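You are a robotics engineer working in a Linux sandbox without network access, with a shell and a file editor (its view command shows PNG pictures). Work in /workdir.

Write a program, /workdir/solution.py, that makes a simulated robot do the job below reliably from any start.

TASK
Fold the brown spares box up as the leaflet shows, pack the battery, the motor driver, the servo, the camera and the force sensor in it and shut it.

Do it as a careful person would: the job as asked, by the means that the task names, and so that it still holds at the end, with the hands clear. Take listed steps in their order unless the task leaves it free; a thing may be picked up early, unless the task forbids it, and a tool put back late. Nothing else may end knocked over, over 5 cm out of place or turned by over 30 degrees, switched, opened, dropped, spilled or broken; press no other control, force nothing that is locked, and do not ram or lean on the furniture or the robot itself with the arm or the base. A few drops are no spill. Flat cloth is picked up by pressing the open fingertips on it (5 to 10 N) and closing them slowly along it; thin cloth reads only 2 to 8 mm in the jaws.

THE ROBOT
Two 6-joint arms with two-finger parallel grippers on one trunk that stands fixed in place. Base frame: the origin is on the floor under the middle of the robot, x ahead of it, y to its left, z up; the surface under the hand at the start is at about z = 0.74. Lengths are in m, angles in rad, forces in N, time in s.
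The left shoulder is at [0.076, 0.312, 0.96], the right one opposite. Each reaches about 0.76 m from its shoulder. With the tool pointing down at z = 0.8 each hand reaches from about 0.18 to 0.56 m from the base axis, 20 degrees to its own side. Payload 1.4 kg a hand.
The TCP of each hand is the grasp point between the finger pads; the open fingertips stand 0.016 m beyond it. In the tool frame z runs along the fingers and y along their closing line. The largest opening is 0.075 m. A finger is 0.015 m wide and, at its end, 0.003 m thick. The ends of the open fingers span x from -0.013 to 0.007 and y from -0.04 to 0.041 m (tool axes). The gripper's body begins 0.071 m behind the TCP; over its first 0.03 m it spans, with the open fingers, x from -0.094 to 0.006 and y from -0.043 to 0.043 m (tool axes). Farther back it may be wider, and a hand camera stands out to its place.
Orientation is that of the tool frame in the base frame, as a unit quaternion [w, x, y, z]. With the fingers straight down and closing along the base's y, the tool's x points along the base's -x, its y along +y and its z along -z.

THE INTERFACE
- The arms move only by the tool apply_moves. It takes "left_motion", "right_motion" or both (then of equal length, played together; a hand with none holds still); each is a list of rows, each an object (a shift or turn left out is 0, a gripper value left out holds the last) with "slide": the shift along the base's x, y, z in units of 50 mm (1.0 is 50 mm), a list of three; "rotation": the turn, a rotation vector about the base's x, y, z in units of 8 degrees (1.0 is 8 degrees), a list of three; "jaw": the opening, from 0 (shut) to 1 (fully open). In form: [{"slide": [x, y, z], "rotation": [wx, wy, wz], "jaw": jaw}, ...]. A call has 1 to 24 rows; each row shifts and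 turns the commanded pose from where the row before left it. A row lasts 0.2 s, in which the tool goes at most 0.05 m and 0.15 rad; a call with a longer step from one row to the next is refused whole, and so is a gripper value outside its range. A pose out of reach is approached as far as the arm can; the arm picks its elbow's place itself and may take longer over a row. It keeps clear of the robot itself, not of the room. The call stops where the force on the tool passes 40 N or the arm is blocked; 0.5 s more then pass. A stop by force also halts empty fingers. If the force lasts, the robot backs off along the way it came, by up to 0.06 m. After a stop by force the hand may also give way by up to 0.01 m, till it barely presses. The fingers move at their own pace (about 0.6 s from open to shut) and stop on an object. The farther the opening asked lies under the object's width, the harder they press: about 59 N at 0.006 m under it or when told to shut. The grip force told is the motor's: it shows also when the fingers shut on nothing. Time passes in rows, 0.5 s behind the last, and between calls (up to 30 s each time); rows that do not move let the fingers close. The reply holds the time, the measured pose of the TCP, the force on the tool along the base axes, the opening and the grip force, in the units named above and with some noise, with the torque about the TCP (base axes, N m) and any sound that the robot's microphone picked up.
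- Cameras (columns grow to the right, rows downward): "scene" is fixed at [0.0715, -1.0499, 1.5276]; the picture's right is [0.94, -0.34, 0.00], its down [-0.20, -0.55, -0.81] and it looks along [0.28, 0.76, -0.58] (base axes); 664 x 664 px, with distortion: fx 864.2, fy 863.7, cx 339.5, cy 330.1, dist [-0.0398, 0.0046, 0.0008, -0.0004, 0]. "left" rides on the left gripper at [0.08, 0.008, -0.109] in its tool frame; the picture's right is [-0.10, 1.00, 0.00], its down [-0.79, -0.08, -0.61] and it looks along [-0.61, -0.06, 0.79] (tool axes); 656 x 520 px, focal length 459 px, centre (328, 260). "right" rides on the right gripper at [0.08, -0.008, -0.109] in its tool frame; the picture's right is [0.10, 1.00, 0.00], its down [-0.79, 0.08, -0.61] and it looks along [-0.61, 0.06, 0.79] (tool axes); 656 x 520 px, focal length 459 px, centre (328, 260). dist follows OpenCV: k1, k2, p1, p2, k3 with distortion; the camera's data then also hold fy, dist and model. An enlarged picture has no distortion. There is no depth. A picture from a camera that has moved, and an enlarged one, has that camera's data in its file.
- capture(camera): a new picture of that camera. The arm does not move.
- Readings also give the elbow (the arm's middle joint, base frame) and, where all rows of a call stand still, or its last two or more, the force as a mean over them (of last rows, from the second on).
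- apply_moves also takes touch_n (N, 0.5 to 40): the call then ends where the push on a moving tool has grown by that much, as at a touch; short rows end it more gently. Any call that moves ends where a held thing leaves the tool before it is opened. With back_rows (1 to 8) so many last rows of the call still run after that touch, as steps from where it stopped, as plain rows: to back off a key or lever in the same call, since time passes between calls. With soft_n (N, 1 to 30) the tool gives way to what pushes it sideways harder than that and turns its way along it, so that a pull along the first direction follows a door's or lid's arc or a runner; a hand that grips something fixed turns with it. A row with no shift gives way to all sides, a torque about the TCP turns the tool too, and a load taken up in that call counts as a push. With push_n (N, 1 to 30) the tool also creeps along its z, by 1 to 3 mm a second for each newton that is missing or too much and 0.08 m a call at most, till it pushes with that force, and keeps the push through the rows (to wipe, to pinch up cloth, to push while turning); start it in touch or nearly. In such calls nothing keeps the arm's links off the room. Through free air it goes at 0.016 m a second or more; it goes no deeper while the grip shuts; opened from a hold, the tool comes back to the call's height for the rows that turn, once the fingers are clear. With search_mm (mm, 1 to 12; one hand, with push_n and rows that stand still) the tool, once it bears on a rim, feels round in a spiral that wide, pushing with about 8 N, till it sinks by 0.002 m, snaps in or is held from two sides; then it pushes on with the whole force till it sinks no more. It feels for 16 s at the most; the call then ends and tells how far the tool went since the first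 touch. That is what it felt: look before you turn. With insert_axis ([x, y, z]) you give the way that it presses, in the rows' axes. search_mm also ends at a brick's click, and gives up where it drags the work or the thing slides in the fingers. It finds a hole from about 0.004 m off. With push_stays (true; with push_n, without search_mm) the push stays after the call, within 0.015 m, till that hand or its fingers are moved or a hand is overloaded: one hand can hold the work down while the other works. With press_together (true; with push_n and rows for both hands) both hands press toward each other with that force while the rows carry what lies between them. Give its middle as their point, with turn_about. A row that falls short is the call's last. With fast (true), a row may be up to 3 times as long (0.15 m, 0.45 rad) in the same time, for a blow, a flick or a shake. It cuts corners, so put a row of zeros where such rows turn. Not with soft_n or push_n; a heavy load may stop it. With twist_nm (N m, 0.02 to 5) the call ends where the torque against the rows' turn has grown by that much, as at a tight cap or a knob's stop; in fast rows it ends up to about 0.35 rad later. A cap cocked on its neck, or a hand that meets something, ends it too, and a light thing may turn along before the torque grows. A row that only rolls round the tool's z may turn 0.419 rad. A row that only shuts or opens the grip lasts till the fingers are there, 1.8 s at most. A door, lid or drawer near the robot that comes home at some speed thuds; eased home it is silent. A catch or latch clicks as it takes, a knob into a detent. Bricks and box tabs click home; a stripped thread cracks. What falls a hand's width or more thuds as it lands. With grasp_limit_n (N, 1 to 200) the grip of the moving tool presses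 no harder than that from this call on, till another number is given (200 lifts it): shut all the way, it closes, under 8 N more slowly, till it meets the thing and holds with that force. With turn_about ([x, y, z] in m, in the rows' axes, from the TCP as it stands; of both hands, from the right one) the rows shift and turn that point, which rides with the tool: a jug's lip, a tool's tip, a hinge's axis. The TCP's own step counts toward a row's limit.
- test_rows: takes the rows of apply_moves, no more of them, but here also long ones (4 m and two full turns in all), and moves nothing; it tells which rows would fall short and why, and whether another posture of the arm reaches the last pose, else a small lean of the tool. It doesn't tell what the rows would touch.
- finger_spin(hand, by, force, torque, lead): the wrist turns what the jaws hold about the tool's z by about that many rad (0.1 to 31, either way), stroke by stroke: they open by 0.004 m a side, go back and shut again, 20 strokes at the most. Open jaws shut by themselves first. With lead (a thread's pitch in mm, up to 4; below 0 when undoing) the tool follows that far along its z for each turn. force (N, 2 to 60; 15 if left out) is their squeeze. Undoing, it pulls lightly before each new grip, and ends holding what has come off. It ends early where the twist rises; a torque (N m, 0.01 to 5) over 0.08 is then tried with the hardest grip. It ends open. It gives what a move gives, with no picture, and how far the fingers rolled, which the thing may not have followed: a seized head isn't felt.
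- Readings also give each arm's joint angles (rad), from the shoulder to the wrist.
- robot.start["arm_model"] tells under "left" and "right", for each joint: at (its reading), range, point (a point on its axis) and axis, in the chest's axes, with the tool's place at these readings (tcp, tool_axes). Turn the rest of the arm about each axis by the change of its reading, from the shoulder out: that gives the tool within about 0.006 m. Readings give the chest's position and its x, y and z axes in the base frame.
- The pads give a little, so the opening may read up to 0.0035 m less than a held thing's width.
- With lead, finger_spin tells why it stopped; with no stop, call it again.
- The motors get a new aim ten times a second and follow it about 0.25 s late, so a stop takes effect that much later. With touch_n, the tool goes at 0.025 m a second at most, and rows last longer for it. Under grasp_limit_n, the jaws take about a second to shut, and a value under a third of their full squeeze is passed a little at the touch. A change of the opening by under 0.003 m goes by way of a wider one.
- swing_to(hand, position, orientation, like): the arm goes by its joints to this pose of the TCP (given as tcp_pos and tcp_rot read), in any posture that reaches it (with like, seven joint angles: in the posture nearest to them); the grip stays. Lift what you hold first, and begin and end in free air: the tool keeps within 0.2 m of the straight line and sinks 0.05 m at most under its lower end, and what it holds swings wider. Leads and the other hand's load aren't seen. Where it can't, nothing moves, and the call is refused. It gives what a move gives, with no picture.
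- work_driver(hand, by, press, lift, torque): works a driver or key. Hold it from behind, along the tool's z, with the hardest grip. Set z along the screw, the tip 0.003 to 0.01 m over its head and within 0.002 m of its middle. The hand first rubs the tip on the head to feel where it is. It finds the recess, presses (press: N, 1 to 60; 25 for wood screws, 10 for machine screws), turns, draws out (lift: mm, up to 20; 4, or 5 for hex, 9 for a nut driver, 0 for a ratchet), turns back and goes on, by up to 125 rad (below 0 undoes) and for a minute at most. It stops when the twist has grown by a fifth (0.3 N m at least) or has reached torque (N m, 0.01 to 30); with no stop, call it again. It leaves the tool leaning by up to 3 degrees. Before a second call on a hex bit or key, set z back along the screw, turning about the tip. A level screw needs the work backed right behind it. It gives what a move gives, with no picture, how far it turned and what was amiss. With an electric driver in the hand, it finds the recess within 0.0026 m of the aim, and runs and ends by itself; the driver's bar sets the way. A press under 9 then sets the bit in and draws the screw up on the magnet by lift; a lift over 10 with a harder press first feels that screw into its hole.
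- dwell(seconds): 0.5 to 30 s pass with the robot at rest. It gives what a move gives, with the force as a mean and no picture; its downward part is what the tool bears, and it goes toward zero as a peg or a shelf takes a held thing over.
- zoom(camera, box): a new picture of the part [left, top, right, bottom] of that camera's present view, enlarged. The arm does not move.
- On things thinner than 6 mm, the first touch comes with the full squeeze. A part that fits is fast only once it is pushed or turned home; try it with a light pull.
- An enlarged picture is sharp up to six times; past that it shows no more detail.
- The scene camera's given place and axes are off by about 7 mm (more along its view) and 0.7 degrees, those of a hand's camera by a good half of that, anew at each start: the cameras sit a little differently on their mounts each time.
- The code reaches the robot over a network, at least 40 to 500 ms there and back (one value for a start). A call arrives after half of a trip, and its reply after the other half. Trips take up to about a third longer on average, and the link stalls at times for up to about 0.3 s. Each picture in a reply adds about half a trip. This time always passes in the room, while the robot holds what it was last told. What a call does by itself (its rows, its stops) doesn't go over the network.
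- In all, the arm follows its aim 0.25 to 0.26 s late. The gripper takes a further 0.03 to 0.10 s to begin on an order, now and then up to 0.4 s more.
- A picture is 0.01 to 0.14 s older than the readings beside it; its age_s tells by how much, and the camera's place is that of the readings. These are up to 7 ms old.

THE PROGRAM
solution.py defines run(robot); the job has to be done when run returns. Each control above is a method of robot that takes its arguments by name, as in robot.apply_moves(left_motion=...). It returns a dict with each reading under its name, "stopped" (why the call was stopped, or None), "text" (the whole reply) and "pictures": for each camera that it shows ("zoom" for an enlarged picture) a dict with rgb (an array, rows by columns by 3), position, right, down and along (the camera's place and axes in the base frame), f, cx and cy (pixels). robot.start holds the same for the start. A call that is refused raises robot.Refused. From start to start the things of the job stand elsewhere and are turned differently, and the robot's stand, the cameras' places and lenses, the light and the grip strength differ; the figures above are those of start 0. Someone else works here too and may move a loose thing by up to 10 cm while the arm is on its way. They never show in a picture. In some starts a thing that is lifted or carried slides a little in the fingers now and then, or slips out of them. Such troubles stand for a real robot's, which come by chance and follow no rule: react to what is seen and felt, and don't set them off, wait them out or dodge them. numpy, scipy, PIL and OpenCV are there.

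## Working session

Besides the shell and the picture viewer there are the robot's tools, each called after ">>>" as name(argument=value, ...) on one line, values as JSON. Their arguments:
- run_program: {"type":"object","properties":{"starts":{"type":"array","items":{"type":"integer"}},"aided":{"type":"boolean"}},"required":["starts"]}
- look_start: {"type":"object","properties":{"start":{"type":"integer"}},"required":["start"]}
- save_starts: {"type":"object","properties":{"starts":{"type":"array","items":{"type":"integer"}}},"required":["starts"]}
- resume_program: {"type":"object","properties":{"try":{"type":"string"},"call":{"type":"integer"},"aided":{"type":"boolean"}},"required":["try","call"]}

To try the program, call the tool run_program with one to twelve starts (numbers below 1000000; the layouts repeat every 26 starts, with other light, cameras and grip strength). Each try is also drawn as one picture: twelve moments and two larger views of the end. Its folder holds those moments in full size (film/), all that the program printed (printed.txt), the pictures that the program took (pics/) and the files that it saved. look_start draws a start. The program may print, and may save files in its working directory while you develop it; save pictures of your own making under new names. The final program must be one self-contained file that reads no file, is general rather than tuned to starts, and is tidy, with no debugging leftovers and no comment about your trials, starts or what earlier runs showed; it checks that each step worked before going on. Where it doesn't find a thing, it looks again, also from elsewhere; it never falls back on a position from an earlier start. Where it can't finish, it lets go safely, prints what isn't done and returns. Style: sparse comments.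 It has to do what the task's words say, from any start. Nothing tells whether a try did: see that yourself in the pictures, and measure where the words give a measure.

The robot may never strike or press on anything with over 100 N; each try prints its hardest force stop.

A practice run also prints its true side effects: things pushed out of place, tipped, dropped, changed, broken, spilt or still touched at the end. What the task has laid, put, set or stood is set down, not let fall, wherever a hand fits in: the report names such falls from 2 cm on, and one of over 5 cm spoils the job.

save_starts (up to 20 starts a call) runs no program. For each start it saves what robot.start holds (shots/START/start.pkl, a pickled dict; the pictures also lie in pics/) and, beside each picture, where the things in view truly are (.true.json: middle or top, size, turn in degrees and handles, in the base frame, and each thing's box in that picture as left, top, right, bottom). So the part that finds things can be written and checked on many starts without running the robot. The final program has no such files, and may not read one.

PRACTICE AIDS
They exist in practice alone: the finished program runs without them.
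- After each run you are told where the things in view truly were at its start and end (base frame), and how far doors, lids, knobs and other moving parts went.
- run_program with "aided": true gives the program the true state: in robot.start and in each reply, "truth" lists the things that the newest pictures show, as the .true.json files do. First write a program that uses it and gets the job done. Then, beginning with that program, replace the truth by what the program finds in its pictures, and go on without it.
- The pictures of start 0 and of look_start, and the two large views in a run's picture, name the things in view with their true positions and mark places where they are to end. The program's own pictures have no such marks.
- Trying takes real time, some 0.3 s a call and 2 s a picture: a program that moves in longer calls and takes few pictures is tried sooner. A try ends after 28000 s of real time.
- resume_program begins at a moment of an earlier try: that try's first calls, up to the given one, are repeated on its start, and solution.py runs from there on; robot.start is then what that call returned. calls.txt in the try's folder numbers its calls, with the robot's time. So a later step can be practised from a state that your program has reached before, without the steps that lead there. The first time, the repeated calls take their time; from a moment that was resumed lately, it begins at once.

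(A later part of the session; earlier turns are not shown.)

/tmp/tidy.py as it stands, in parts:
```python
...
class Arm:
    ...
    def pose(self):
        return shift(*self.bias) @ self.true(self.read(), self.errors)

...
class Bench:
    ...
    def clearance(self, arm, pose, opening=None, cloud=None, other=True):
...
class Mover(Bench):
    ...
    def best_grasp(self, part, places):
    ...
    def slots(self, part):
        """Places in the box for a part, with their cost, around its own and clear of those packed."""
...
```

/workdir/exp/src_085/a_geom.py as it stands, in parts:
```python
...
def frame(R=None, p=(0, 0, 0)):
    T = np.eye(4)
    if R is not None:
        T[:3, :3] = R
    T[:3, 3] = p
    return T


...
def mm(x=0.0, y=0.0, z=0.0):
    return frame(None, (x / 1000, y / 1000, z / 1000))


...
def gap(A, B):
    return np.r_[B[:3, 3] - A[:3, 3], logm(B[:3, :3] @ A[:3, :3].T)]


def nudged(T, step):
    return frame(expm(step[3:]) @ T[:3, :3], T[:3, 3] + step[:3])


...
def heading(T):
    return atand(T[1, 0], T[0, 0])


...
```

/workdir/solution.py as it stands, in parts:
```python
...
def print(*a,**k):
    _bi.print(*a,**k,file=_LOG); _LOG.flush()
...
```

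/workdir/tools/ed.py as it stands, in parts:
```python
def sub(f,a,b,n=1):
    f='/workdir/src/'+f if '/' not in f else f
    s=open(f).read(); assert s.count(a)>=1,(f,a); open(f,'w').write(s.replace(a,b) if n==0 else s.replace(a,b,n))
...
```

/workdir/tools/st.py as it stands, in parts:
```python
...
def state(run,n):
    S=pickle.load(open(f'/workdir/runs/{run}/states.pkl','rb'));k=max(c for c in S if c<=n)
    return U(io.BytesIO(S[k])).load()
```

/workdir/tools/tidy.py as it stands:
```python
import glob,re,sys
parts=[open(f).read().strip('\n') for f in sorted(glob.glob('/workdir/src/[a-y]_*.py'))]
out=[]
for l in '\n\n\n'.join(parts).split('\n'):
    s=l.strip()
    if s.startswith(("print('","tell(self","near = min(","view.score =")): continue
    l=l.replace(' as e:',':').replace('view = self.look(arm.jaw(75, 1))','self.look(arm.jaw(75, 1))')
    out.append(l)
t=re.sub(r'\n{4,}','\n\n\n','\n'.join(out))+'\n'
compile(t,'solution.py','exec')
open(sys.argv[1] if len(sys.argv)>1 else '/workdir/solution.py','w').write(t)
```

```bash
cd /workdir; cat > /tmp/e.py <<'E'
import sys; sys.path.insert(0,'tools')
from ed import *
sub('a_geom.py','''def nudged(T, step):''','''def unlike(A, B, lever=0.1):
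    return np.linalg.norm(gap(A, B) * (1, 1, 1, lever, lever, lever))


def nudged(T, step):''')
E
python3 /tmp/e.py; ./mk main; cat > /tmp/t.py <<'E'
import sys; sys.path.insert(0,'tools')
from st import *
import time
for run,n,name in (('085_start61',328,'battery'),('084_start72',419,'servo'),('084_start61',372,'camera')):
    j=state(run,n);j.mishaps=[]
    p=[p for p in j.parts if p.name==name][0]
    print(p.pose[:3,3],heading(p.pose))
    for k in range(4):
        arm,hold=j.best_grasp(p,j.slots(p),j.arms)
        if arm is None: print('none');break
        g=p.pose@hold.frame(shut=False)
        print(arm.name,vars(hold),round(j.clearance(arm,g,hold.opening,None,False),4))
        j.mishaps.append(g@mm(z=-12))
E
./py /tmp/t.py; python3 tools/tidy.py; wc solution.py; python3 -m pyflakes solution.py 2>&1 | head; sed -n '/    def crease(self/,/^# The job/p' solution.py
```

```text
[0.2535 0.4968 0.7394] 42.0
left {'turned': 0, 'span': np.float64(33.0), 'pitch': 0, 'sway': 8, 'opening': np.float64(57.0)} 0.0051
left {'turned': 0, 'span': np.float64(33.0), 'pitch': 0, 'sway': 8, 'opening': np.float64(57.0)} 0.0051
left {'turned': -20, 'span': np.float64(40.5901887849158), 'pitch': -12, 'sway': 0, 'opening': np.float64(64.5901887849158)} 0.0061
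left {'turned': 20, 'span': np.float64(40.5901887849158), 'pitch': -12, 'sway': 0, 'opening': np.float64(64.5901887849158)} 0.0058
[ 0.4488 -0.2952  0.7417] -30.00000000000003
right {'turned': 0, 'span': np.float64(38.0), 'pitch': -37, 'sway': -8, 'opening': np.float64(62.0)} 0.0075
right {'turned': 20, 'span': np.float64(45.65436655739171), 'pitch': 0, 'sway': -14, 'opening': np.float64(69.65436655739171)} 0.0094
right {'turned': 0, 'span': np.float64(38.0), 'pitch': -30, 'sway': -14, 'opening': np.float64(62.0)} 0.0081
right {'turned': 160, 'span': np.float64(45.65436655739171), 'pitch': 30, 'sway': 0, 'opening': np.float64(69.65436655739171)} 0.0084
[ 0.2409 -0.2235  0.7401] 0.0
left {'turned': 270, 'span': np.float64(42.0), 'pitch': -22, 'sway': 0, 'opening': np.float64(66.0)} 0.005
left {'turned': 270, 'span': np.float64(42.0), 'pitch': -22, 'sway': 0, 'opening': np.float64(66.0)} 0.005
right {'turned': 90, 'span': np.float64(42.0), 'pitch': -12, 'sway': 8, 'opening': np.float64(66.0)} 0.0054
right {'turned': 0, 'span': np.float64(36.0), 'pitch': 12, 'sway': 0, 'opening': np.float64(60.0)} 0.005
  2254  14346 116553 solution.py
python3.13: No module named pyflakes
    def crease(self, name, angle, newtons):
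        """Folds a side wall, wing or flap well past upright, so that it stays up when it has sprung back."""
        box, start, rest = self.box, self.box.angle[name], 0.57 * angle
        rows = (0, -55, 55) if "side" in name else (185, 155) if name == "flap" else (185, 155, 110, 68, 50)
        spots = [(abs(y - rows[0]) / (4 if "wing" in name else 10), x, y) for x in (-55, -20, 20, 55) for y in rows]
        sweep = self.sweep(name, self.arms, angle, spots, PANELS[name].width, start)
        for ear in NAMES:
            if PANELS[ear].parent == name:
                box.expect(ear, -1, 4)
        risen = True
        if "wing" in name:
            box.expect(name, 82, 12)
            self.look(sweep.arm, 0.006, 7)
            sweep.stance.renew()
            risen = start > 40 or not self.lost and box.angle[name] > 55
        if not self.lost:
            sweep.give = 1.0
        box.expect(name, *((rest, 10) if risen else (30, 20)))
        if risen:
            sweep.over(angle)
            sweep.move(angle, newtons).wait(6 if name == "flap" else 19).go()
            sweep.move(angle - 5, 4), sweep.move(120, 1)
        sweep.arm.to(sweep.at(95, 4 + 36 * cosd(rest))[1], speed=0.049).to(mm(z=20) @ sweep.at(95, 18 + 36 * cosd(rest))[1])
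        self.look(sweep.arm.jaw(75).to(sweep.way(angle)[-1][1]), 0.02, 5)

    def fold_ear(self, name, short, seconds):
        """Leads the ear round with one finger until it is that short of its side wall, which the other finger backs."""
        box, end, side = self.box, 1 if "back" in name else -1, PANELS[name].parent
        arm, slope, start = self.nearer(end), box.angle[side], min(box.angle[name], 90) - 36
        bow = [(7 + 38 * cosd(a), 42 * sind(a)) for a in (start, *np.linspace(start + 25, 110, 5))] + [(-26, 33, 1)]

        def place(lean, flip, sway, out, inward, backing=9, slope=slope):
            opening = max(0, inward + backing)
            x, z = spot([side], [slope], 28, -inward)
            hinge = box.pose @ mm(y=end * (83.3 + out)) @ inv(box.pose) @ box.hinge(side)
            return opening, hinge @ mm(x, 0, z) @ ry(max(0, out) / 4 - lean) @ mm(opening / 2) @ rx(sway) @ rz(flip) @ DOWN

        def lead(way):
            for (before, last), (opening, pose) in zip(way, way[1:]):
                arm.jaw((before + opening) / 2).step(blend(last, pose, 0.5)).jaw(opening).step(pose)
            return arm

        # A finger's slanting flank may face the ear only if the hand sways well away from it.
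        away = end * (1 if "left" in name else -1)
        styles = sorted((0.5 * abs(lean) + abs(sway - 26), slope - 90 + lean, flip * away, sway * away) for lean in (0, 8, 16, 24, -8)
                        for flip, sways in ((90, (27, 33)), (-90, (26, 20, 32, 10))) for sway in sways)
        points = ((35, bow[0]), (0, bow[0]), (0, bow[-1]), (0, (-28, 0)))
        ways = [(cost, arm, [(40, mm(z=z) @ place(*style, *point)[1]) for z, point in points]) for cost, *style in styles]
        _, *style = styles[self.hold_for(ways, [(0.05 * y, x, -end * y) for x in (-35, 0, 35) for y in (30, 115, 160)])]
        round_about = [place(*style, *point) for point in bow]
        self.travel(arm.jaw(0), mm(z=35) @ round_about[0][1]).jaw(round_about[0][0]).to(round_about[0][1], speed=0.12).go()
        box.expect(name, 92 - short, 8)
        lead(round_about).go()
        arm.jaw(short and short + 6).to(place(*style, -28, short + 6, 0)[1]).wait(int(seconds / ROW)).go(grasp_limit_n=12)
        lead([(arm.width, arm.goal), *(place(*style, *point[:2], 2, 87) for point in bow[:-4:-1])])
        arm.to(self.within_reach(arm, mm(z=50) @ arm.goal)).go(grasp_limit_n=200)

    def curl_front(self, angle):
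        """Creases the inner wall over, then takes it between the fingers and starts the front wall up by it."""
        box, arm = self.box, self.nearer(-1)
        now = [box.angle[name] for name in FRONT]
        top, edge = spot(FRONT[:1], now[:1], 48), spot(FRONT, now, 46)
        x, z = np.subtract(edge, top)
        sweep = self.sweep("front wall", [arm], now[0] + angle, FRONT_HOLDS, np.hypot(x, z), atand(z, x), top)
        sweep.over(now[0] + angle)
        stance = sweep.stance
        box.expect_all(FRONT, (23, 4, 56), (8, 0.1, 10))
        arm.to(stance.at(top[0] - 7, top[1] + 35, 12), speed=0.06).jaw(0, 3).go()
        for angle in np.linspace(now[0], 60, 4)[1:]:
            push = 3 * stance.hinge[:3, :3] @ (-sind(angle), 0, cosd(angle))
            arm.to(self.within_reach(arm, stance.at(48 * cosd(angle) - 7, 48 * sind(angle) + 35, 12)), speed=0.049, push=push)
        arm.wait(2).go()
        arm.to(stance.at(34, 62, 4), speed=0.06).jaw(75, 2).to(self.within_reach(arm, stance.at(15, 100, -8)))
        self.look(arm)

    def roll_front(self):
        """Raises the front wall with one finger behind it, the other reaching over the bent inner wall."""
        box, arm = self.box, self.nearer(-1)
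        now = [box.angle[name] for name in FRONT]
        (x, z), start = np.max([spot(FRONT[:1], now[:1], 48), spot(FRONT, now, 46)], axis=0), now[0] - 12
        above, stances = (x + 12, z + 5, -40, -37.5), self.stances("front wall", [arm], (0, -10, 10), (66,))
        ways = [(stance.cost, arm, [(60, stance.at(*place)) for place in (above, (38, 8, -46, -37.5), (3, 43, -56, -30), (-20, 40, 0))]
                 + [(10, self.on_ridge(stance))]) for stance in stances]
        stance = stances[self.hold_for(ways, FRONT_HOLDS)]
        self.confirm(self.travel(arm.jaw(75), stance.at(*above)))
        turn = stance.renew().hinge[:3, :3]
        box.expect_all(FRONT, (48, *now[1:]), (6, 0.1, 8))
        arm.to(stance.at(x + 12, 37 * sind(start) + 14, -46, -37.5), speed=0.09)
        for angle, lean in zip(np.linspace(start, 90, 5), (-46, -46, -47, -51, -56)):
            push = 3 * (angle > start) * turn @ (-sind(angle), 0, cosd(angle))
            arm.to(stance.at(*spot(FRONT[:1], [angle], max(39, 25 + angle / 5), 3), lean, -37.5), speed=0.049, push=push).go()
        for z in (44, 46, 48):
            for newtons in (4.5, 6.5):
                arm.jaw(75).to(stance.at(3, z, -56, -37.5), speed=0.049, push=newtons * turn @ (-1, 0, 0.5)).wait(1).go()
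                if stance.finger()[0] < 5:
                    break
            for _ in range(3):
                # Under this limit the jaws shut slowly; the hand follows so that the outer finger stays put.
                arm.jaw(42).to(stance.at(3, z, -56, -max(42, arm.width - 13) / 2), speed=0.008, push=-4 * turn[:, 0]).wait(1).go(grasp_limit_n=12)
                if arm.width < 47:
                    return self.tuck_front(stance)
        raise Stopped("the jaws catch the inner wall's edge")

    def on_ridge(self, stance):
        """Astride the front wall and swayed so far that the gripper's rail lies on the wall top."""
        return Stance(self.box, stance.arm, stance.name, abs(stance.along), stance.flip, -25 * np.sign(stance.flip)).at(-2, 8, 1)

    def tuck_front(self, stance):
        """Works the inner wall down over the ears, easing off to let them slip forward, until the tabs click home."""
        arm, clicks, outward, last, stuck = stance.arm, self.rig.clicks, stance.hinge[:3, 0], 0, 1
        for _ in range(18):
            x, _, z = (inv(stance.hinge) @ arm.pose)[:3, 3] * 1000
            dip = np.degrees(np.arcsin(np.clip((51 - z) / 36, -1, 1)))
            if arm.width > arm.opening + 4:
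                arm.jaw(75, 3).go()
                raise Stopped("the jaws catch the inner wall's edge")
            if dip > 35:
                break
            stuck += z > last - 1.5
            if z <= last - 1.5:
                opening, last = 9 + 34 * cosd(dip + 14), z
                arm.jaw(opening).to(stance.at(3, min(z - 11, 40), 0, -opening / 2), speed=0.04, push=(0, 0, -5)).go()
            elif stuck % 2:
                # A front wall that leans in bars the side walls' way, so it is drawn back under load.
                arm.to(stance.at(x + 9, z - 7, 0), speed=0.015, push=3 * outward + (0, 0, -4)).go()
                last = np.inf
            else:
                arm.jaw(47).to(stance.at(3, 40, -40, -23.5), speed=0.08, push=-2 * outward).go(grasp_limit_n=200)
                last = np.inf
        else:
            raise Stopped("the inner wall sticks on the ears")
        self.box.expect_all(FRONT, (50, 30, 66), (6, 0.1, 15))
        for _ in range(3):
            # The fingertip strokes downward as it closes, which draws the wall top over.
            for x in np.arange(-6.5, 4 - min(arm.opening, 32), -3.2)[::-1]:
                z = 49.5 - np.sqrt((46 + x / 3) ** 2 - (x + 7) ** 2)
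                arm.to(stance.at(x, z, 1, 1.5 - x / 2), speed=0.04, push=(0, 0, -8)).jaw(3 - x, 1)
            arm.wait(1).go()
            arm.contact = RAIL
            for newtons in (0, 12, 20, 27):
                if self.rig.clicks < clicks + 2 and arm.force[2] < 29 and arm.width < 16:
                    arm.to(self.on_ridge(stance), speed=0.05, push=(0, 0, -newtons)).wait(1).go()
            arm.to(stance.at(-2, 10, 0)).go()
            arm.contact = TIP
            if self.rig.clicks > clicks:
                break
            arm.jaw(28).to(stance.at(-10, 24, 0)).go()
        if self.rig.clicks > clicks:
            self.box.lock()
        arm.jaw(30, 1).to(stance.at(-3.5, 18, 0)).wait(1).jaw(75).to(stance.at(-20, 24, 0))
        arm.to(self.within_reach(arm, stance.at(-15, 95, 0))).go()
        self.let_go(self.rig.other(arm))
        self.park(self.rig.other(arm))
        self.look(arm)

    def raise_back(self):
        """Swings the back wall up by the flap, keeping the lid taut so that only the lower crease gives."""
        box, arm = self.box, self.nearer(1)

        def on_flap():
            now = [box.angle[name] for name in BACK]
            lean = np.clip(sum(now) - 90, -20, 15)
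            return *spot(BACK, (*now[:2], lean + 90 - sum(now[:2])), 20), lean

        def raised(angle):
            lean = min(angle, angle / 10 + 18) - 20
            return *spot(BACK, (angle, 4, lean + 86 - angle), 20 + angle / 40), lean

        stances = self.stances("back wall", [arm], (0, -10, 10, -20, 20, -30, 30))
        ways = [(stance.cost, arm, [(20, stance.at(*place)) for place in (on_flap(), *map(raised, (50, 75, 93)))]) for stance in stances]
        spots = [(abs(x) / 5 - y / 4, x, y) for x in (-30, 0, 30) for y in (0, -18, -36)]
        stance = stances[self.hold_for(ways, spots, {"back wall": 90, "lid": 8, "flap": 10})]
        self.confirm(self.travel(arm.jaw(75), mm(z=45) @ stance.renew().at(*on_flap())))
        arm.jaw(50).to(stance.renew().at(*on_flap()), speed=0.1).jaw(0, 3).go()
        angles = np.arange(93, box.angle["back wall"] + box.angle["lid"] + 3, -12)[::-1]
        box.expect_all(BACK, (36, 0, 37), (8, 3, 8))
        for angle in angles:
            arm.to(stance.at(*raised(angle)), speed=0.09, push=4 * stance.hinge[:3, :3] @ (cosd(angle), 0, sind(angle))).go()
        self.rig.rest(1)
        arm.to(*(stance.at(*raised(angle)) for angle in (78, 60)), stance.at(*on_flap())).jaw(75, 3).go()
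        arm.to(self.within_reach(arm, mm(z=50) @ arm.goal)).go()
        self.let_go(self.rig.other(arm))

    def stance_for(self, name, arm, places, opening):
        for stance in self.stances(name, [arm], (0, -10, 10, -20, 20)):
            if all(self.possible(arm, stance.at(*place), opening) for place in places):
                return stance
        raise OutOfReach("the lid is out of reach")

    def shut(self):
        box, now = self.box, [self.box.angle[name] for name in BACK[:2]]

        def on_lid(wall, lid, radius, off, opening=0):
            return opening, (*spot(BACK[:2], np.maximum((wall, lid), now), radius, off), -45, opening / 2)

        if now[1] < 25:
            behind = (spot(BACK, (*now, box.angle["flap"]), 40)[0] + 40, max(on_lid(0, 0, 172, 38)[1][1], 4), -45, 0)
            way = [(0, behind), on_lid(0, 0, 140, 12), on_lid(52, 4, 132, 3), on_lid(66, 8, 110, 3), on_lid(70, 8, 56, 3, 45),
                   on_lid(90, 12, 54, 3, 62), on_lid(90, 32, 52, 3, 62)]
        else:
            # A lid that is creased already is pushed at its root, or its wings would come down on the ears.
            way = [on_lid(0, 0, 60, 50), on_lid(0, 0, 10, 10), on_lid(75, 0, 10, 3, 20), (34, (9, 38, -45, -17))]
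        way.append((62, (12, 36, -45, -31)))
        front = self.stance_for("front wall", self.nearer(-1), [(5, 0, -42), (30, 97, 0), (-34, 65, -36), (-28, 133, 0)], 0)
        back = self.stance_for("back wall", self.nearer(1), [*(place for _, place in way), (-3, 35, -16, -31)], 62)
        stop, arm = front.arm, back.arm
        self.travel(arm.jaw(0), back.at(*way[0][1])).go()
        self.confirm(self.travel(stop.jaw(75), front.at(45, 90, -25)))
        try:
            self.bring_lid(front.renew(), back.renew(), way[1:])
            self.tuck_flap(front.renew(), back.renew())
        except Stopped:
            # The lid springs back, so the hand has to leave the way it came.
            box.expect_all(BACK, (47, 45, box.angle["flap"]), (4, 20, 15))
            stop.jaw(stop.width + 15, 1).to(self.within_reach(stop, front.at(45, max(height(stop.goal), 90), -25)), speed=0.1)
            arm.to(back.at(50, 70, -45), speed=0.1).jaw(0).to(self.within_reach(arm, back.at(205, 110, -45))).go()
            raise

    def bring_lid(self, front, back, way):
        """One hand stops the box while the other brings the lid over, eases the wings in and stays astride the crease."""
        box, stop, arm, forward = self.box, front.arm, back.arm, front.hinge[:3, 0]
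        self.bear(stop.jaw(0).to(front.at(30, 40, -42)).land(front.at(5, -0.5, -42)), 16)
        box.expect_all(BACK, (87, 71, box.angle["flap"]), (2, 6, 4))
        for opening, place in way:
            arm.jaw(opening).to(back.at(*place), speed=0.06, push=2 * forward).go()
        arm.to(back.at(-2, 35, -38, -31), speed=0.05, push=2 * forward).go()
        arm.to(back.at(-2, 35, -15, -31), speed=0.05, push=2 * forward + (0, 0, -3)).wait(3).go()
        arm.to(back.at(-1, 35, -38, -31), speed=0.05, push=forward + (0, 0, -2)).go()
        view = self.look(stop.to(front.at(14, 10, -42), front.at(48, 45, -30), front.at(40, 130, -25)))
        if self.lost or len(view.parts) > 2 or box.angle["back wall"] + box.angle["lid"] < 146:
            raise Stopped("the lid would not come down")

    def tuck_flap(self, front, back):
        """Creases the flap by its edge, then takes the lid's corner between the fingers and leads the flap in."""
        box, arm, stay, forward = self.box, front.arm, back.arm, front.hinge[:3, 0]
        lid, flap = box.angle["lid"] + box.angle["back wall"] - 87, min(box.angle["flap"], 62)

        def at_edge(lid, flap, off=0):
            x, z = spot(BACK, (87, lid, flap), 40)
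            return front.at(off - 168 - x, z - 9, min(0, 20 - 0.42 * flap))

        def astride(lid, flap, above, off=2):
            (x, z), (flap_x, flap_z) = spot(BACK[:2], (87, lid), 137, above), spot(BACK, (87, lid, flap), 21, off)
            arm.jaw(np.hypot(flap_x - x, flap_z - z))
            return front.at(-173 - (x + flap_x) / 2, (z + flap_z) / 2, atand(flap_z - z, x - flap_x))

        def lean_on(pose, newtons, down=0.0):
            stay.to(stay.goal, push=(1 + newtons / 3) * forward + (0, 0, -2))
            arm.to(pose, speed=0.05, push=-newtons * (forward + (0, 0, down))).go()

        arm.to(at_edge(lid, flap, 14)).go()
        box.expect("flap", 62, 15)
        for *angles, newtons in ((lid, flap, 0), ((lid + 72) / 2, (flap + 80) / 2, 1.5), (72, 85, 3), (72, 110, 4), (71, 135, 5)):
            lean_on(at_edge(*angles), newtons)
        stay.wait(5).to(stay.goal, push=forward + (0, 0, -2))
        arm.wait(4).to(at_edge(72, 85, 5), at_edge(70, 55, 10), front.at(15, 130, -15)).go()
        lid = min(lid, 77)
        arm.to(mm(z=20) @ astride(lid, 62, 8, 12)).to(astride(lid, 62, 8, 12)).go()
        box.expect("lid", 71, 8)
        for *place, newtons in ((lid, 62, 7, 0), (71, 88, 6, 3), (71, 116, 4, 5), (77, 116, 2, 5), (84, 106, 2, 5)):
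            lean_on(astride(*place), newtons, 0.4)
        if height(arm.pose) > height(arm.goal) + 9:
            raise Stopped("the flap sits on the front wall")
        stay.to(stay.goal, push=forward + (0, 0, -2))
        for lid, opening, lean in ((84, 45, -20), (87, 60, -10), (92.5, 60, -10)):
            x, z = spot(BACK[:2], (87, lid), 137, 2)
            arm.jaw(opening).to(front.at(-173 - x, z, lean, opening / 2), speed=0.05, push=(0, 0, -3)).go()
        stay.to(back.at(8, 60, -38, -31), back.at(25, 110, -30)).go()
        box.expect_all(BACK[1:], (91, 88), (6, 2))
        self.look(arm.jaw(75).to(self.within_reach(arm, front.at(20, 140, -15))))


# The job.
```

>>> run_program(starts=[78,79,80,81,82,83,84,85,86,87,88,25])

```text
start 78: the program ran to its end; ended at 1106 s after 470 calls; force stops 2, the hardest at 40 N; side effects: none; picture: runs/086_start78/film.png
truly, at the start (base frame, m): brown spares box middle [0.412, -0.065, 0.741], turned 19.0 degrees; battery middle [0.443, 0.383, 0.749], turned -148.0 degrees; brown spares box inside top [0.411, -0.064, 0.743], turned 19.0 degrees; motor driver middle [0.536, 0.403, 0.749], turned 115.0 degrees; servo middle [0.472, -0.353, 0.75], turned 67.0 degrees; camera middle [0.286, -0.376, 0.75], turned 87.0 degrees; force sensor middle [0.426, 0.291, 0.749], turned -47.0 degrees; brown spares box lid middle [0.343, 0.14, 0.741], turned to 0.0 degrees (shut 90.0, open 0.0); brown spares box left lid wing middle [0.242, 0.109, 0.741], turned to 0.0 degrees (shut 90.0, open 0.0); brown spares box lid flap middle [0.31, 0.235, 0.741], turned to 0.0 degrees (shut 90.0, open 0.0); brown spares box back wall middle [0.376, 0.04, 0.741], turned to -0.0 degrees (shut 90.0, open 0.0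); brown spares box left back ear middle [0.267, 0.002, 0.741], turned to 0.0 degrees (shut 90.0, open 0.0); brown spares box right lid wing middle [0.442, 0.177, 0.741], turned to 0.0 degrees (shut 90.0, open 0.0); brown spares box right back ear middle [0.486, 0.076, 0.741], turned to 0.0 degrees (shut 90.0, open 0.0); socket middle [0.54, -0.77, 0.974], turned -92.0 degrees; brown spares box left side middle [0.302, -0.102, 0.741], turned to 0.0 degrees (shut 90.0, open 0.0)
truly, at the end (base frame, m): brown spares box middle [0.386, -0.048, 0.741], turned 3.0 degrees; battery middle [0.412, -0.009, 0.752], turned -176.0 degrees; brown spares box inside top [0.385, -0.046, 0.743], turned 3.0 degrees; motor driver middle [0.388, -0.076, 0.752], turned -86.0 degrees; servo middle [0.347, -0.013, 0.753], turned -95.0 degrees; camera middle [0.437, -0.074, 0.753], turned 94.0 degrees; force sensor middle [0.338, -0.077, 0.752], turned -43.0 degrees; brown spares box left front ear middle [0.328, -0.135, 0.766], turned to 89.6 degrees (shut 90.0, open 0.0); brown spares box wall top middle [0.391, -0.131, 0.79], turned to 77.2 degrees (shut 90.0, open 0.0); brown spares box front wall middle [0.391, -0.134, 0.766], turned to 89.6 degrees (shut 90.0, open 0.0); brown spares box inner wall middle [0.39, -0.127, 0.767], turned to 101.7 degrees (shut 90.0, open 0.0); brown spares box lid flap middle [0.39, -0.123, 0.772], turned to 87.7 degrees (shut 90.0, open 0.0); brown spares box left side middle [0.294, -0.053, 0.766], turned to 89.1 degrees (shut 90.0, open 0.0); brown spares box left lid wing middle [0.301, -0.049, 0.772], turned to 99.2 degrees (shut 90.0, open 0.0); brown spares box lid middle [0.385, -0.041, 0.791], turned to 91.8 degrees (shut 90.0, open 0.0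); brown spares box left back ear middle [0.316, 0.032, 0.766], turned to 89.5 degrees (shut 90.0, open 0.0)
truly, parts that move: brown spares box lid turns from 90 (shut) to 0 (open) degrees: 0 at the start, -0.2 to 91.8 on the way, 91.8 at the end; brown spares box left lid wing turns from 90 (shut) to 0 (open) degrees: 0 at the start, 0 to 172 on the way, 99.2 at the end; brown spares box lid flap turns from 90 (shut) to 0 (open) degrees: 0 at the start, 0 to 124.1 on the way, 87.7 at the end; brown spares box back wall turns from 90 (shut) to 0 (open) degrees: -0 at the start, -0.5 to 90.7 on the way, 87.3 at the end; brown spares box left back ear turns from 90 (shut) to 0 (open) degrees: 0 at the start, -11.9 to 172 on the way, 89.5 at the end; brown spares box right lid wing turns from 90 (shut) to 0 (open) degrees: 0 at the start, 0 to 172 on the way, 95.5 at the end; brown spares box right back ear turns from 90 (shut) to 0 (open) degrees: 0 at the start, -19.3 to 172 on the way, 91.2 at the end; brown spares box left side turns from 90 (shut) to 0 (open) degrees: 0 at the start, 0 to 140.3 on the way, 89.1 at the end
The box is folded, packed and shut.

start 79: the program ran to its end; ended at 1123 s after 491 calls; force stops 0; side effects: none; picture: runs/086_start79/film.png
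truly, at the start (base frame, m): brown spares box middle [0.545, 0.104, 0.741], turned 17.0 degrees; battery middle [0.515, 0.478, 0.749], turned -34.0 degrees; brown spares box inside top [0.545, 0.106, 0.743], turned 17.0 degrees; motor driver middle [0.658, 0.487, 0.749], turned -159.0 degrees; servo middle [0.411, -0.229, 0.75], turned -115.0 degrees; camera middle [0.488, -0.173, 0.75], turned -130.0 degrees; force sensor middle [0.635, 0.397, 0.749], turned 128.0 degrees; brown spares box left lid wing middle [0.379, 0.282, 0.741], turned to 0.0 degrees (shut 90.0, open 0.0); brown spares box left back ear middle [0.402, 0.175, 0.741], turned to 0.0 degrees (shut 90.0, open 0.0); brown spares box left front ear middle [0.468, -0.038, 0.741], turned to -0.0 degrees (shut 90.0, open 0.0); brown spares box left side middle [0.435, 0.07, 0.741], turned to 0.0 degrees (shut 90.0, open 0.0); brown spares box lid middle [0.481, 0.31, 0.741], turned to 0.0 degrees (shut 90.0, open 0.0); brown spares box lid flap middle [0.451, 0.407, 0.741], turned to 0.0 degrees (shut 90.0, open 0.0); brown spares box back wall middle [0.512, 0.21, 0.741], turned to -0.0 degrees (shut 90.0, open 0.0); brown spares box front wall middle [0.578, -0.002, 0.741], turned to -0.0 degrees (shut 90.0, open 0.0); brown spares box right lid wing middle [0.581, 0.345, 0.741], turned to 0.0 degrees (shut 90.0, open 0.0)
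truly, at the end (base frame, m): brown spares box middle [0.426, -0.009, 0.741], turned 0.0 degrees; battery middle [0.454, 0.028, 0.752], turned 0.0 degrees; brown spares box inside top [0.426, -0.008, 0.743], turned 0.0 degrees; motor driver middle [0.426, -0.044, 0.752], turned 90.0 degrees; servo middle [0.394, 0.023, 0.761], turned 3.0 degrees; camera middle [0.479, -0.035, 0.753], turned -86.0 degrees; force sensor middle [0.382, -0.037, 0.752], turned 129.0 degrees; brown spares box left front ear middle [0.364, -0.093, 0.766], turned to 89.6 degrees (shut 90.0, open 0.0); brown spares box wall top middle [0.427, -0.093, 0.79], turned to 77.7 degrees (shut 90.0, open 0.0); brown spares box left back ear middle [0.361, 0.074, 0.766], turned to 89.5 degrees (shut 90.0, open 0.0); brown spares box front wall middle [0.427, -0.096, 0.766], turned to 89.5 degrees (shut 90.0, open 0.0); brown spares box inner wall middle [0.427, -0.089, 0.767], turned to 101.2 degrees (shut 90.0, open 0.0); brown spares box lid flap middle [0.427, -0.085, 0.773], turned to 87.9 degrees (shut 90.0, open 0.0); brown spares box back wall middle [0.425, 0.078, 0.766], turned to 87.3 degrees (shut 90.0, open 0.0); brown spares box right back ear middle [0.49, 0.075, 0.766], turned to 89.5 degrees (shut 90.0, open 0.0); brown spares box left side middle [0.334, -0.01, 0.766], turned to 89.1 degrees (shut 90.0, open 0.0)
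truly, parts that move: brown spares box left lid wing turns from 90 (shut) to 0 (open) degrees: 0 at the start, 0 to 168 on the way, 96.8 at the end; brown spares box left back ear turns from 90 (shut) to 0 (open) degrees: 0 at the start, -9.7 to 172 on the way, 89.5 at the end; brown spares box left front ear turns from 90 (shut) to 0 (open) degrees: -0 at the start, -9.7 to 146.1 on the way, 89.6 at the end; brown spares box left side turns from 90 (shut) to 0 (open) degrees: 0 at the start, 0 to 139.2 on the way, 89.1 at the end; brown spares box lid turns from 90 (shut) to 0 (open) degrees: 0 at the start, -0.4 to 91.5 on the way, 91.5 at the end; brown spares box lid flap turns from 90 (shut) to 0 (open) degrees: 0 at the start, 0 to 123.6 on the way, 87.9 at the end; brown spares box back wall turns from 90 (shut) to 0 (open) degrees: -0 at the start, -0.3 to 90.5 on the way, 87.3 at the end; brown spares box front wall turns from 90 (shut) to 0 (open) degrees: -0 at the start, -0.5 to 91 on the way, 89.5 at the end
The box is folded, packed and shut.

start 80: the program ran to its end; ended at 1128 s after 386 calls; force stops 0; side effects: none; picture: runs/086_start80/film.png
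truly, at the start (base frame, m): brown spares box middle [0.471, -0.113, 0.741], turned -18.0 degrees; battery middle [0.364, 0.109, 0.749], turned -49.0 degrees; brown spares box inside top [0.471, -0.112, 0.743], turned -18.0 degrees; motor driver middle [0.625, 0.242, 0.749], turned 14.0 degrees; servo middle [0.374, -0.364, 0.75], turned -76.0 degrees; camera middle [0.563, -0.426, 0.75], turned 99.0 degrees; force sensor middle [0.663, 0.368, 0.749], turned 91.0 degrees; brown spares box left front ear middle [0.326, -0.184, 0.741], turned to -0.0 degrees (shut 90.0, open 0.0); brown spares box front wall middle [0.436, -0.219, 0.741], turned to -0.0 degrees (shut 90.0, open 0.0); brown spares box wall top middle [0.428, -0.245, 0.741], turned to -0.0 degrees (shut 90.0, open 0.0); brown spares box inner wall middle [0.419, -0.27, 0.741], turned to 0.0 degrees (shut 90.0, open 0.0); brown spares box left side middle [0.361, -0.077, 0.741], turned to 0.0 degrees (shut 90.0, open 0.0); brown spares box right front ear middle [0.546, -0.256, 0.741], turned to -0.0 degrees (shut 90.0, open 0.0); brown spares box left back ear middle [0.395, 0.027, 0.741], turned to 0.0 degrees (shut 90.0, open 0.0); brown spares box right side middle [0.581, -0.149, 0.741], turned to 0.0 degrees (shut 90.0, open 0.0); brown spares box back wall middle [0.505, -0.008, 0.741], turned to -0.0 degrees (shut 90.0, open 0.0)
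truly, at the end (base frame, m): brown spares box middle [0.376, -0.03, 0.742], turned 3.0 degrees; brown spares box inside top [0.376, -0.029, 0.743], turned 3.0 degrees; motor driver middle [0.537, 0.439, 0.749], turned 1.0 degrees; servo middle [0.374, -0.364, 0.75], turned -76.0 degrees; camera middle [0.454, -0.423, 0.75], turned 99.0 degrees; force sensor middle [0.663, 0.368, 0.749], turned 91.0 degrees; brown spares box lid flap middle [0.362, 0.287, 0.742], turned to 0.4 degrees (shut 90.0, open 0.0); brown spares box left lid wing middle [0.261, 0.184, 0.742], turned to 0.4 degrees (shut 90.0, open 0.0); brown spares box lid middle [0.366, 0.186, 0.741], turned to 0.0 degrees (shut 90.0, open 0.0); brown spares box right lid wing middle [0.45, 0.193, 0.76], turned to 100.5 degrees (shut 90.0, open 0.0); brown spares box wall top middle [0.38, -0.114, 0.79], turned to 78.1 degrees (shut 90.0, open 0.0); brown spares box front wall middle [0.38, -0.117, 0.766], turned to 89.5 degrees (shut 90.0, open 0.0); brown spares box inner wall middle [0.38, -0.11, 0.767], turned to 100.9 degrees (shut 90.0, open 0.0); brown spares box back wall middle [0.371, 0.08, 0.742], turned to -0.0 degrees (shut 90.0, open 0.0); brown spares box left back ear middle [0.307, 0.049, 0.766], turned to 90.9 degrees (shut 90.0, open 0.0); brown spares box left side middle [0.284, -0.034, 0.766], turned to 88.8 degrees (shut 90.0, open 0.0)
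truly, parts that move: brown spares box left front ear turns from 90 (shut) to 0 (open) degrees: -0 at the start, -10.1 to 143.4 on the way, 89.6 at the end; brown spares box front wall turns from 90 (shut) to 0 (open) degrees: -0 at the start, -0.3 to 90.9 on the way, 89.5 at the end; brown spares box wall top turns from 90 (shut) to 0 (open) degrees: -0 at the start, -0.6 to 81 on the way, 78.1 at the end; brown spares box inner wall turns from 90 (shut) to 0 (open) degrees: 0 at the start, -0.1 to 119.3 on the way, 100.9 at the end; brown spares box left side turns from 90 (shut) to 0 (open) degrees: 0 at the start, 0 to 139.4 on the way, 88.8 at the end; brown spares box right front ear turns from 90 (shut) to 0 (open) degrees: -0 at the start, -16.9 to 141.9 on the way, 89.6 at the end; brown spares box left back ear turns from 90 (shut) to 0 (open) degrees: 0 at the start, -10 to 172.1 on the way, 90.9 at the end; brown spares box right side turns from 90 (shut) to 0 (open) degrees: 0 at the start, 0 to 142.3 on the way, 88.8 at the end
Stopped, as the camera would not be set aside. Not done: fold the lid, pack the parts, shut the box.

start 81: the program ran to its end; ended at 1031 s after 473 calls; force stops 2, the hardest at 40 N; side effects: none; picture: runs/086_start81/film.png
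truly, at the start (base frame, m): brown spares box middle [0.538, -0.122, 0.741], turned 37.0 degrees; battery middle [0.425, 0.28, 0.749], turned 21.0 degrees; brown spares box inside top [0.537, -0.12, 0.743], turned 37.0 degrees; motor driver middle [0.615, 0.308, 0.749], turned 154.0 degrees; servo middle [0.366, -0.368, 0.75], turned -116.0 degrees; camera middle [0.355, -0.26, 0.75], turned -77.0 degrees; force sensor middle [0.669, 0.179, 0.749], turned 52.0 degrees; brown spares box left back ear middle [0.38, -0.104, 0.741], turned to 0.0 degrees (shut 90.0, open 0.0); brown spares box left lid wing middle [0.321, -0.011, 0.741], turned to 0.0 degrees (shut 90.0, open 0.0); brown spares box left side middle [0.446, -0.192, 0.741], turned to 0.0 degrees (shut 90.0, open 0.0); brown spares box back wall middle [0.471, -0.033, 0.741], turned to -0.0 degrees (shut 90.0, open 0.0); brown spares box lid middle [0.408, 0.051, 0.741], turned to 0.0 degrees (shut 90.0, open 0.0); brown spares box lid flap middle [0.347, 0.131, 0.741], turned to 0.0 degrees (shut 90.0, open 0.0); brown spares box left front ear middle [0.514, -0.281, 0.741], turned to -0.0 degrees (shut 90.0, open 0.0); brown spares box right back ear middle [0.564, 0.036, 0.741], turned to 0.0 degrees (shut 90.0, open 0.0); brown spares box right lid wing middle [0.49, 0.117, 0.741], turned to 0.0 degrees (shut 90.0, open 0.0)
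truly, at the end (base frame, m): brown spares box middle [0.384, -0.02, 0.741], turned 2.0 degrees; battery middle [0.423, 0.019, 0.752], turned 7.0 degrees; brown spares box inside top [0.384, -0.018, 0.743], turned 2.0 degrees; motor driver middle [0.386, -0.047, 0.752], turned 92.0 degrees; servo middle [0.34, 0.016, 0.753], turned -177.0 degrees; camera middle [0.434, -0.045, 0.753], turned -88.0 degrees; force sensor middle [0.343, -0.047, 0.752], turned 84.0 degrees; brown spares box wall top middle [0.386, -0.103, 0.79], turned to 76.9 degrees (shut 90.0, open 0.0); brown spares box left front ear middle [0.324, -0.105, 0.766], turned to 89.6 degrees (shut 90.0, open 0.0); brown spares box front wall middle [0.386, -0.106, 0.766], turned to 89.6 degrees (shut 90.0, open 0.0); brown spares box inner wall middle [0.386, -0.099, 0.767], turned to 102.1 degrees (shut 90.0, open 0.0); brown spares box lid flap middle [0.386, -0.095, 0.77], turned to 87.5 degrees (shut 90.0, open 0.0); brown spares box left back ear middle [0.317, 0.062, 0.766], turned to 90.0 degrees (shut 90.0, open 0.0); brown spares box back wall middle [0.382, 0.068, 0.766], turned to 87.8 degrees (shut 90.0, open 0.0); brown spares box right back ear middle [0.446, 0.065, 0.766], turned to 90.1 degrees (shut 90.0, open 0.0); brown spares box left side middle [0.292, -0.022, 0.766], turned to 89.2 degrees (shut 90.0, open 0.0)
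truly, parts that move: brown spares box left back ear turns from 90 (shut) to 0 (open) degrees: 0 at the start, -1.4 to 172 on the way, 90 at the end; brown spares box left lid wing turns from 90 (shut) to 0 (open) degrees: 0 at the start, 0 to 172 on the way, 99.4 at the end; brown spares box left side turns from 90 (shut) to 0 (open) degrees: 0 at the start, 0 to 134.9 on the way, 89.2 at the end; brown spares box back wall turns from 90 (shut) to 0 (open) degrees: -0 at the start, -0.5 to 90.5 on the way, 87.8 at the end; brown spares box lid turns from 90 (shut) to 0 (open) degrees: 0 at the start, -0.3 to 92.2 on the way, 92.2 at the end; brown spares box lid flap turns from 90 (shut) to 0 (open) degrees: 0 at the start, 0 to 123.3 on the way, 87.5 at the end; brown spares box left front ear turns from 90 (shut) to 0 (open) degrees: -0 at the start, -1.4 to 148.1 on the way, 89.6 at the end; brown spares box right back ear turns from 90 (shut) to 0 (open) degrees: 0 at the start, -37.8 to 172 on the way, 90.1 at the end
The box is folded, packed and shut.

start 82: the program ran to its end; ended at 1204 s after 442 calls; force stops 0; side effects: none; picture: runs/086_start82/film.png
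truly, at the start (base frame, m): brown spares box middle [0.374, -0.024, 0.741], turned 1.0 degrees; battery middle [0.25, 0.385, 0.749], turned -69.0 degrees; brown spares box inside top [0.374, -0.022, 0.743], turned 1.0 degrees; motor driver middle [0.376, 0.497, 0.749], turned 169.0 degrees; servo middle [0.215, -0.185, 0.75], turned 145.0 degrees; camera middle [0.387, -0.269, 0.75], turned -10.0 degrees; force sensor middle [0.597, 0.242, 0.749], turned -163.0 degrees; brown spares box left side middle [0.258, -0.026, 0.741], turned to 0.0 degrees (shut 90.0, open 0.0); brown spares box left front ear middle [0.261, -0.139, 0.741], turned to -0.0 degrees (shut 90.0, open 0.0); brown spares box front wall middle [0.377, -0.134, 0.741], turned to -0.0 degrees (shut 90.0, open 0.0); brown spares box left back ear middle [0.256, 0.084, 0.741], turned to 0.0 degrees (shut 90.0, open 0.0); brown spares box wall top middle [0.377, -0.162, 0.741], turned to -0.0 degrees (shut 90.0, open 0.0); brown spares box inner wall middle [0.378, -0.189, 0.741], turned to 0.0 degrees (shut 90.0, open 0.0); brown spares box back wall middle [0.371, 0.087, 0.741], turned to -0.0 degrees (shut 90.0, open 0.0); brown spares box right side middle [0.489, -0.021, 0.741], turned to 0.0 degrees (shut 90.0, open 0.0); brown spares box right front ear middle [0.492, -0.133, 0.741], turned to -0.0 degrees (shut 90.0, open 0.0)
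truly, at the end (base frame, m): brown spares box middle [0.378, -0.013, 0.741], turned 2.0 degrees; battery middle [0.41, 0.025, 0.752], turned 3.0 degrees; brown spares box inside top [0.378, -0.012, 0.743], turned 2.0 degrees; motor driver middle [0.382, -0.037, 0.752], turned 94.0 degrees; servo middle [0.335, 0.019, 0.753], turned -176.0 degrees; camera middle [0.434, -0.038, 0.753], turned 92.0 degrees; force sensor middle [0.326, -0.039, 0.752], turned -41.0 degrees; brown spares box wall top middle [0.382, -0.097, 0.79], turned to 79.3 degrees (shut 90.0, open 0.0); brown spares box left front ear middle [0.319, -0.099, 0.766], turned to 89.6 degrees (shut 90.0, open 0.0); brown spares box front wall middle [0.382, -0.1, 0.766], turned to 89.5 degrees (shut 90.0, open 0.0); brown spares box inner wall middle [0.382, -0.093, 0.767], turned to 99.7 degrees (shut 90.0, open 0.0); brown spares box lid flap middle [0.382, -0.088, 0.771], turned to 87.3 degrees (shut 90.0, open 0.0); brown spares box left back ear middle [0.31, 0.067, 0.766], turned to 89.6 degrees (shut 90.0, open 0.0); brown spares box back wall middle [0.375, 0.074, 0.766], turned to 87.4 degrees (shut 90.0, open 0.0); brown spares box left side middle [0.287, -0.017, 0.766], turned to 89.2 degrees (shut 90.0, open 0.0); brown spares box lid middle [0.378, -0.006, 0.79], turned to 92.3 degrees (shut 90.0, open 0.0)
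truly, parts that move: brown spares box left side turns from 90 (shut) to 0 (open) degrees: 0 at the start, 0 to 135.9 on the way, 89.2 at the end; brown spares box left front ear turns from 90 (shut) to 0 (open) degrees: -0 at the start, -3 to 145 on the way, 89.6 at the end; brown spares box front wall turns from 90 (shut) to 0 (open) degrees: -0 at the start, -0.3 to 91.6 on the way, 89.5 at the end; brown spares box left back ear turns from 90 (shut) to 0 (open) degrees: 0 at the start, -3 to 172 on the way, 89.6 at the end; brown spares box wall top turns from 90 (shut) to 0 (open) degrees: -0 at the start, -1.4 to 81.6 on the way, 79.3 at the end; brown spares box inner wall turns from 90 (shut) to 0 (open) degrees: 0 at the start, -0.1 to 121.2 on the way, 99.7 at the end; brown spares box back wall turns from 90 (shut) to 0 (open) degrees: -0 at the start, -0.2 to 90.6 on the way, 87.4 at the end; brown spares box right side turns from 90 (shut) to 0 (open) degrees: 0 at the start, 0 to 144.2 on the way, 88.7 at the end
The box is folded, packed and shut.

start 83: the program ran to its end; ended at 1076 s after 419 calls; force stops 2, the hardest at 40 N; side effects: none; picture: runs/086_start83/film.png
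truly, at the start (base frame, m): brown spares box middle [0.417, 0.04, 0.741], turned -167.0 degrees; battery middle [0.638, 0.213, 0.749], turned -47.0 degrees; brown spares box inside top [0.417, 0.038, 0.743], turned -167.0 degrees; motor driver middle [0.53, 0.43, 0.749], turned 95.0 degrees; servo middle [0.284, -0.336, 0.75], turned 121.0 degrees; force sensor middle [0.37, 0.374, 0.749], turned -64.0 degrees; brown spares box inner wall middle [0.38, 0.201, 0.741], turned to 0.0 degrees (shut 90.0, open 0.0); brown spares box wall top middle [0.386, 0.175, 0.741], turned to -0.0 degrees (shut 90.0, open 0.0); brown spares box front wall middle [0.392, 0.148, 0.741], turned to -0.0 degrees (shut 90.0, open 0.0); brown spares box right front ear middle [0.279, 0.124, 0.741], turned to -0.0 degrees (shut 90.0, open 0.0); brown spares box left front ear middle [0.504, 0.175, 0.741], turned to -0.0 degrees (shut 90.0, open 0.0); brown spares box right side middle [0.304, 0.014, 0.741], turned to 0.0 degrees (shut 90.0, open 0.0); brown spares box lid flap middle [0.487, -0.269, 0.741], turned to 0.0 degrees (shut 90.0, open 0.0); brown spares box left side middle [0.529, 0.066, 0.741], turned to 0.0 degrees (shut 90.0, open 0.0); brown spares box right lid wing middle [0.362, -0.197, 0.741], turned to 0.0 degrees (shut 90.0, open 0.0); top tool chest drawer middle [0.611, -0.75, 0.872], slid to 0.0 (shut 0.0, open 0.375)
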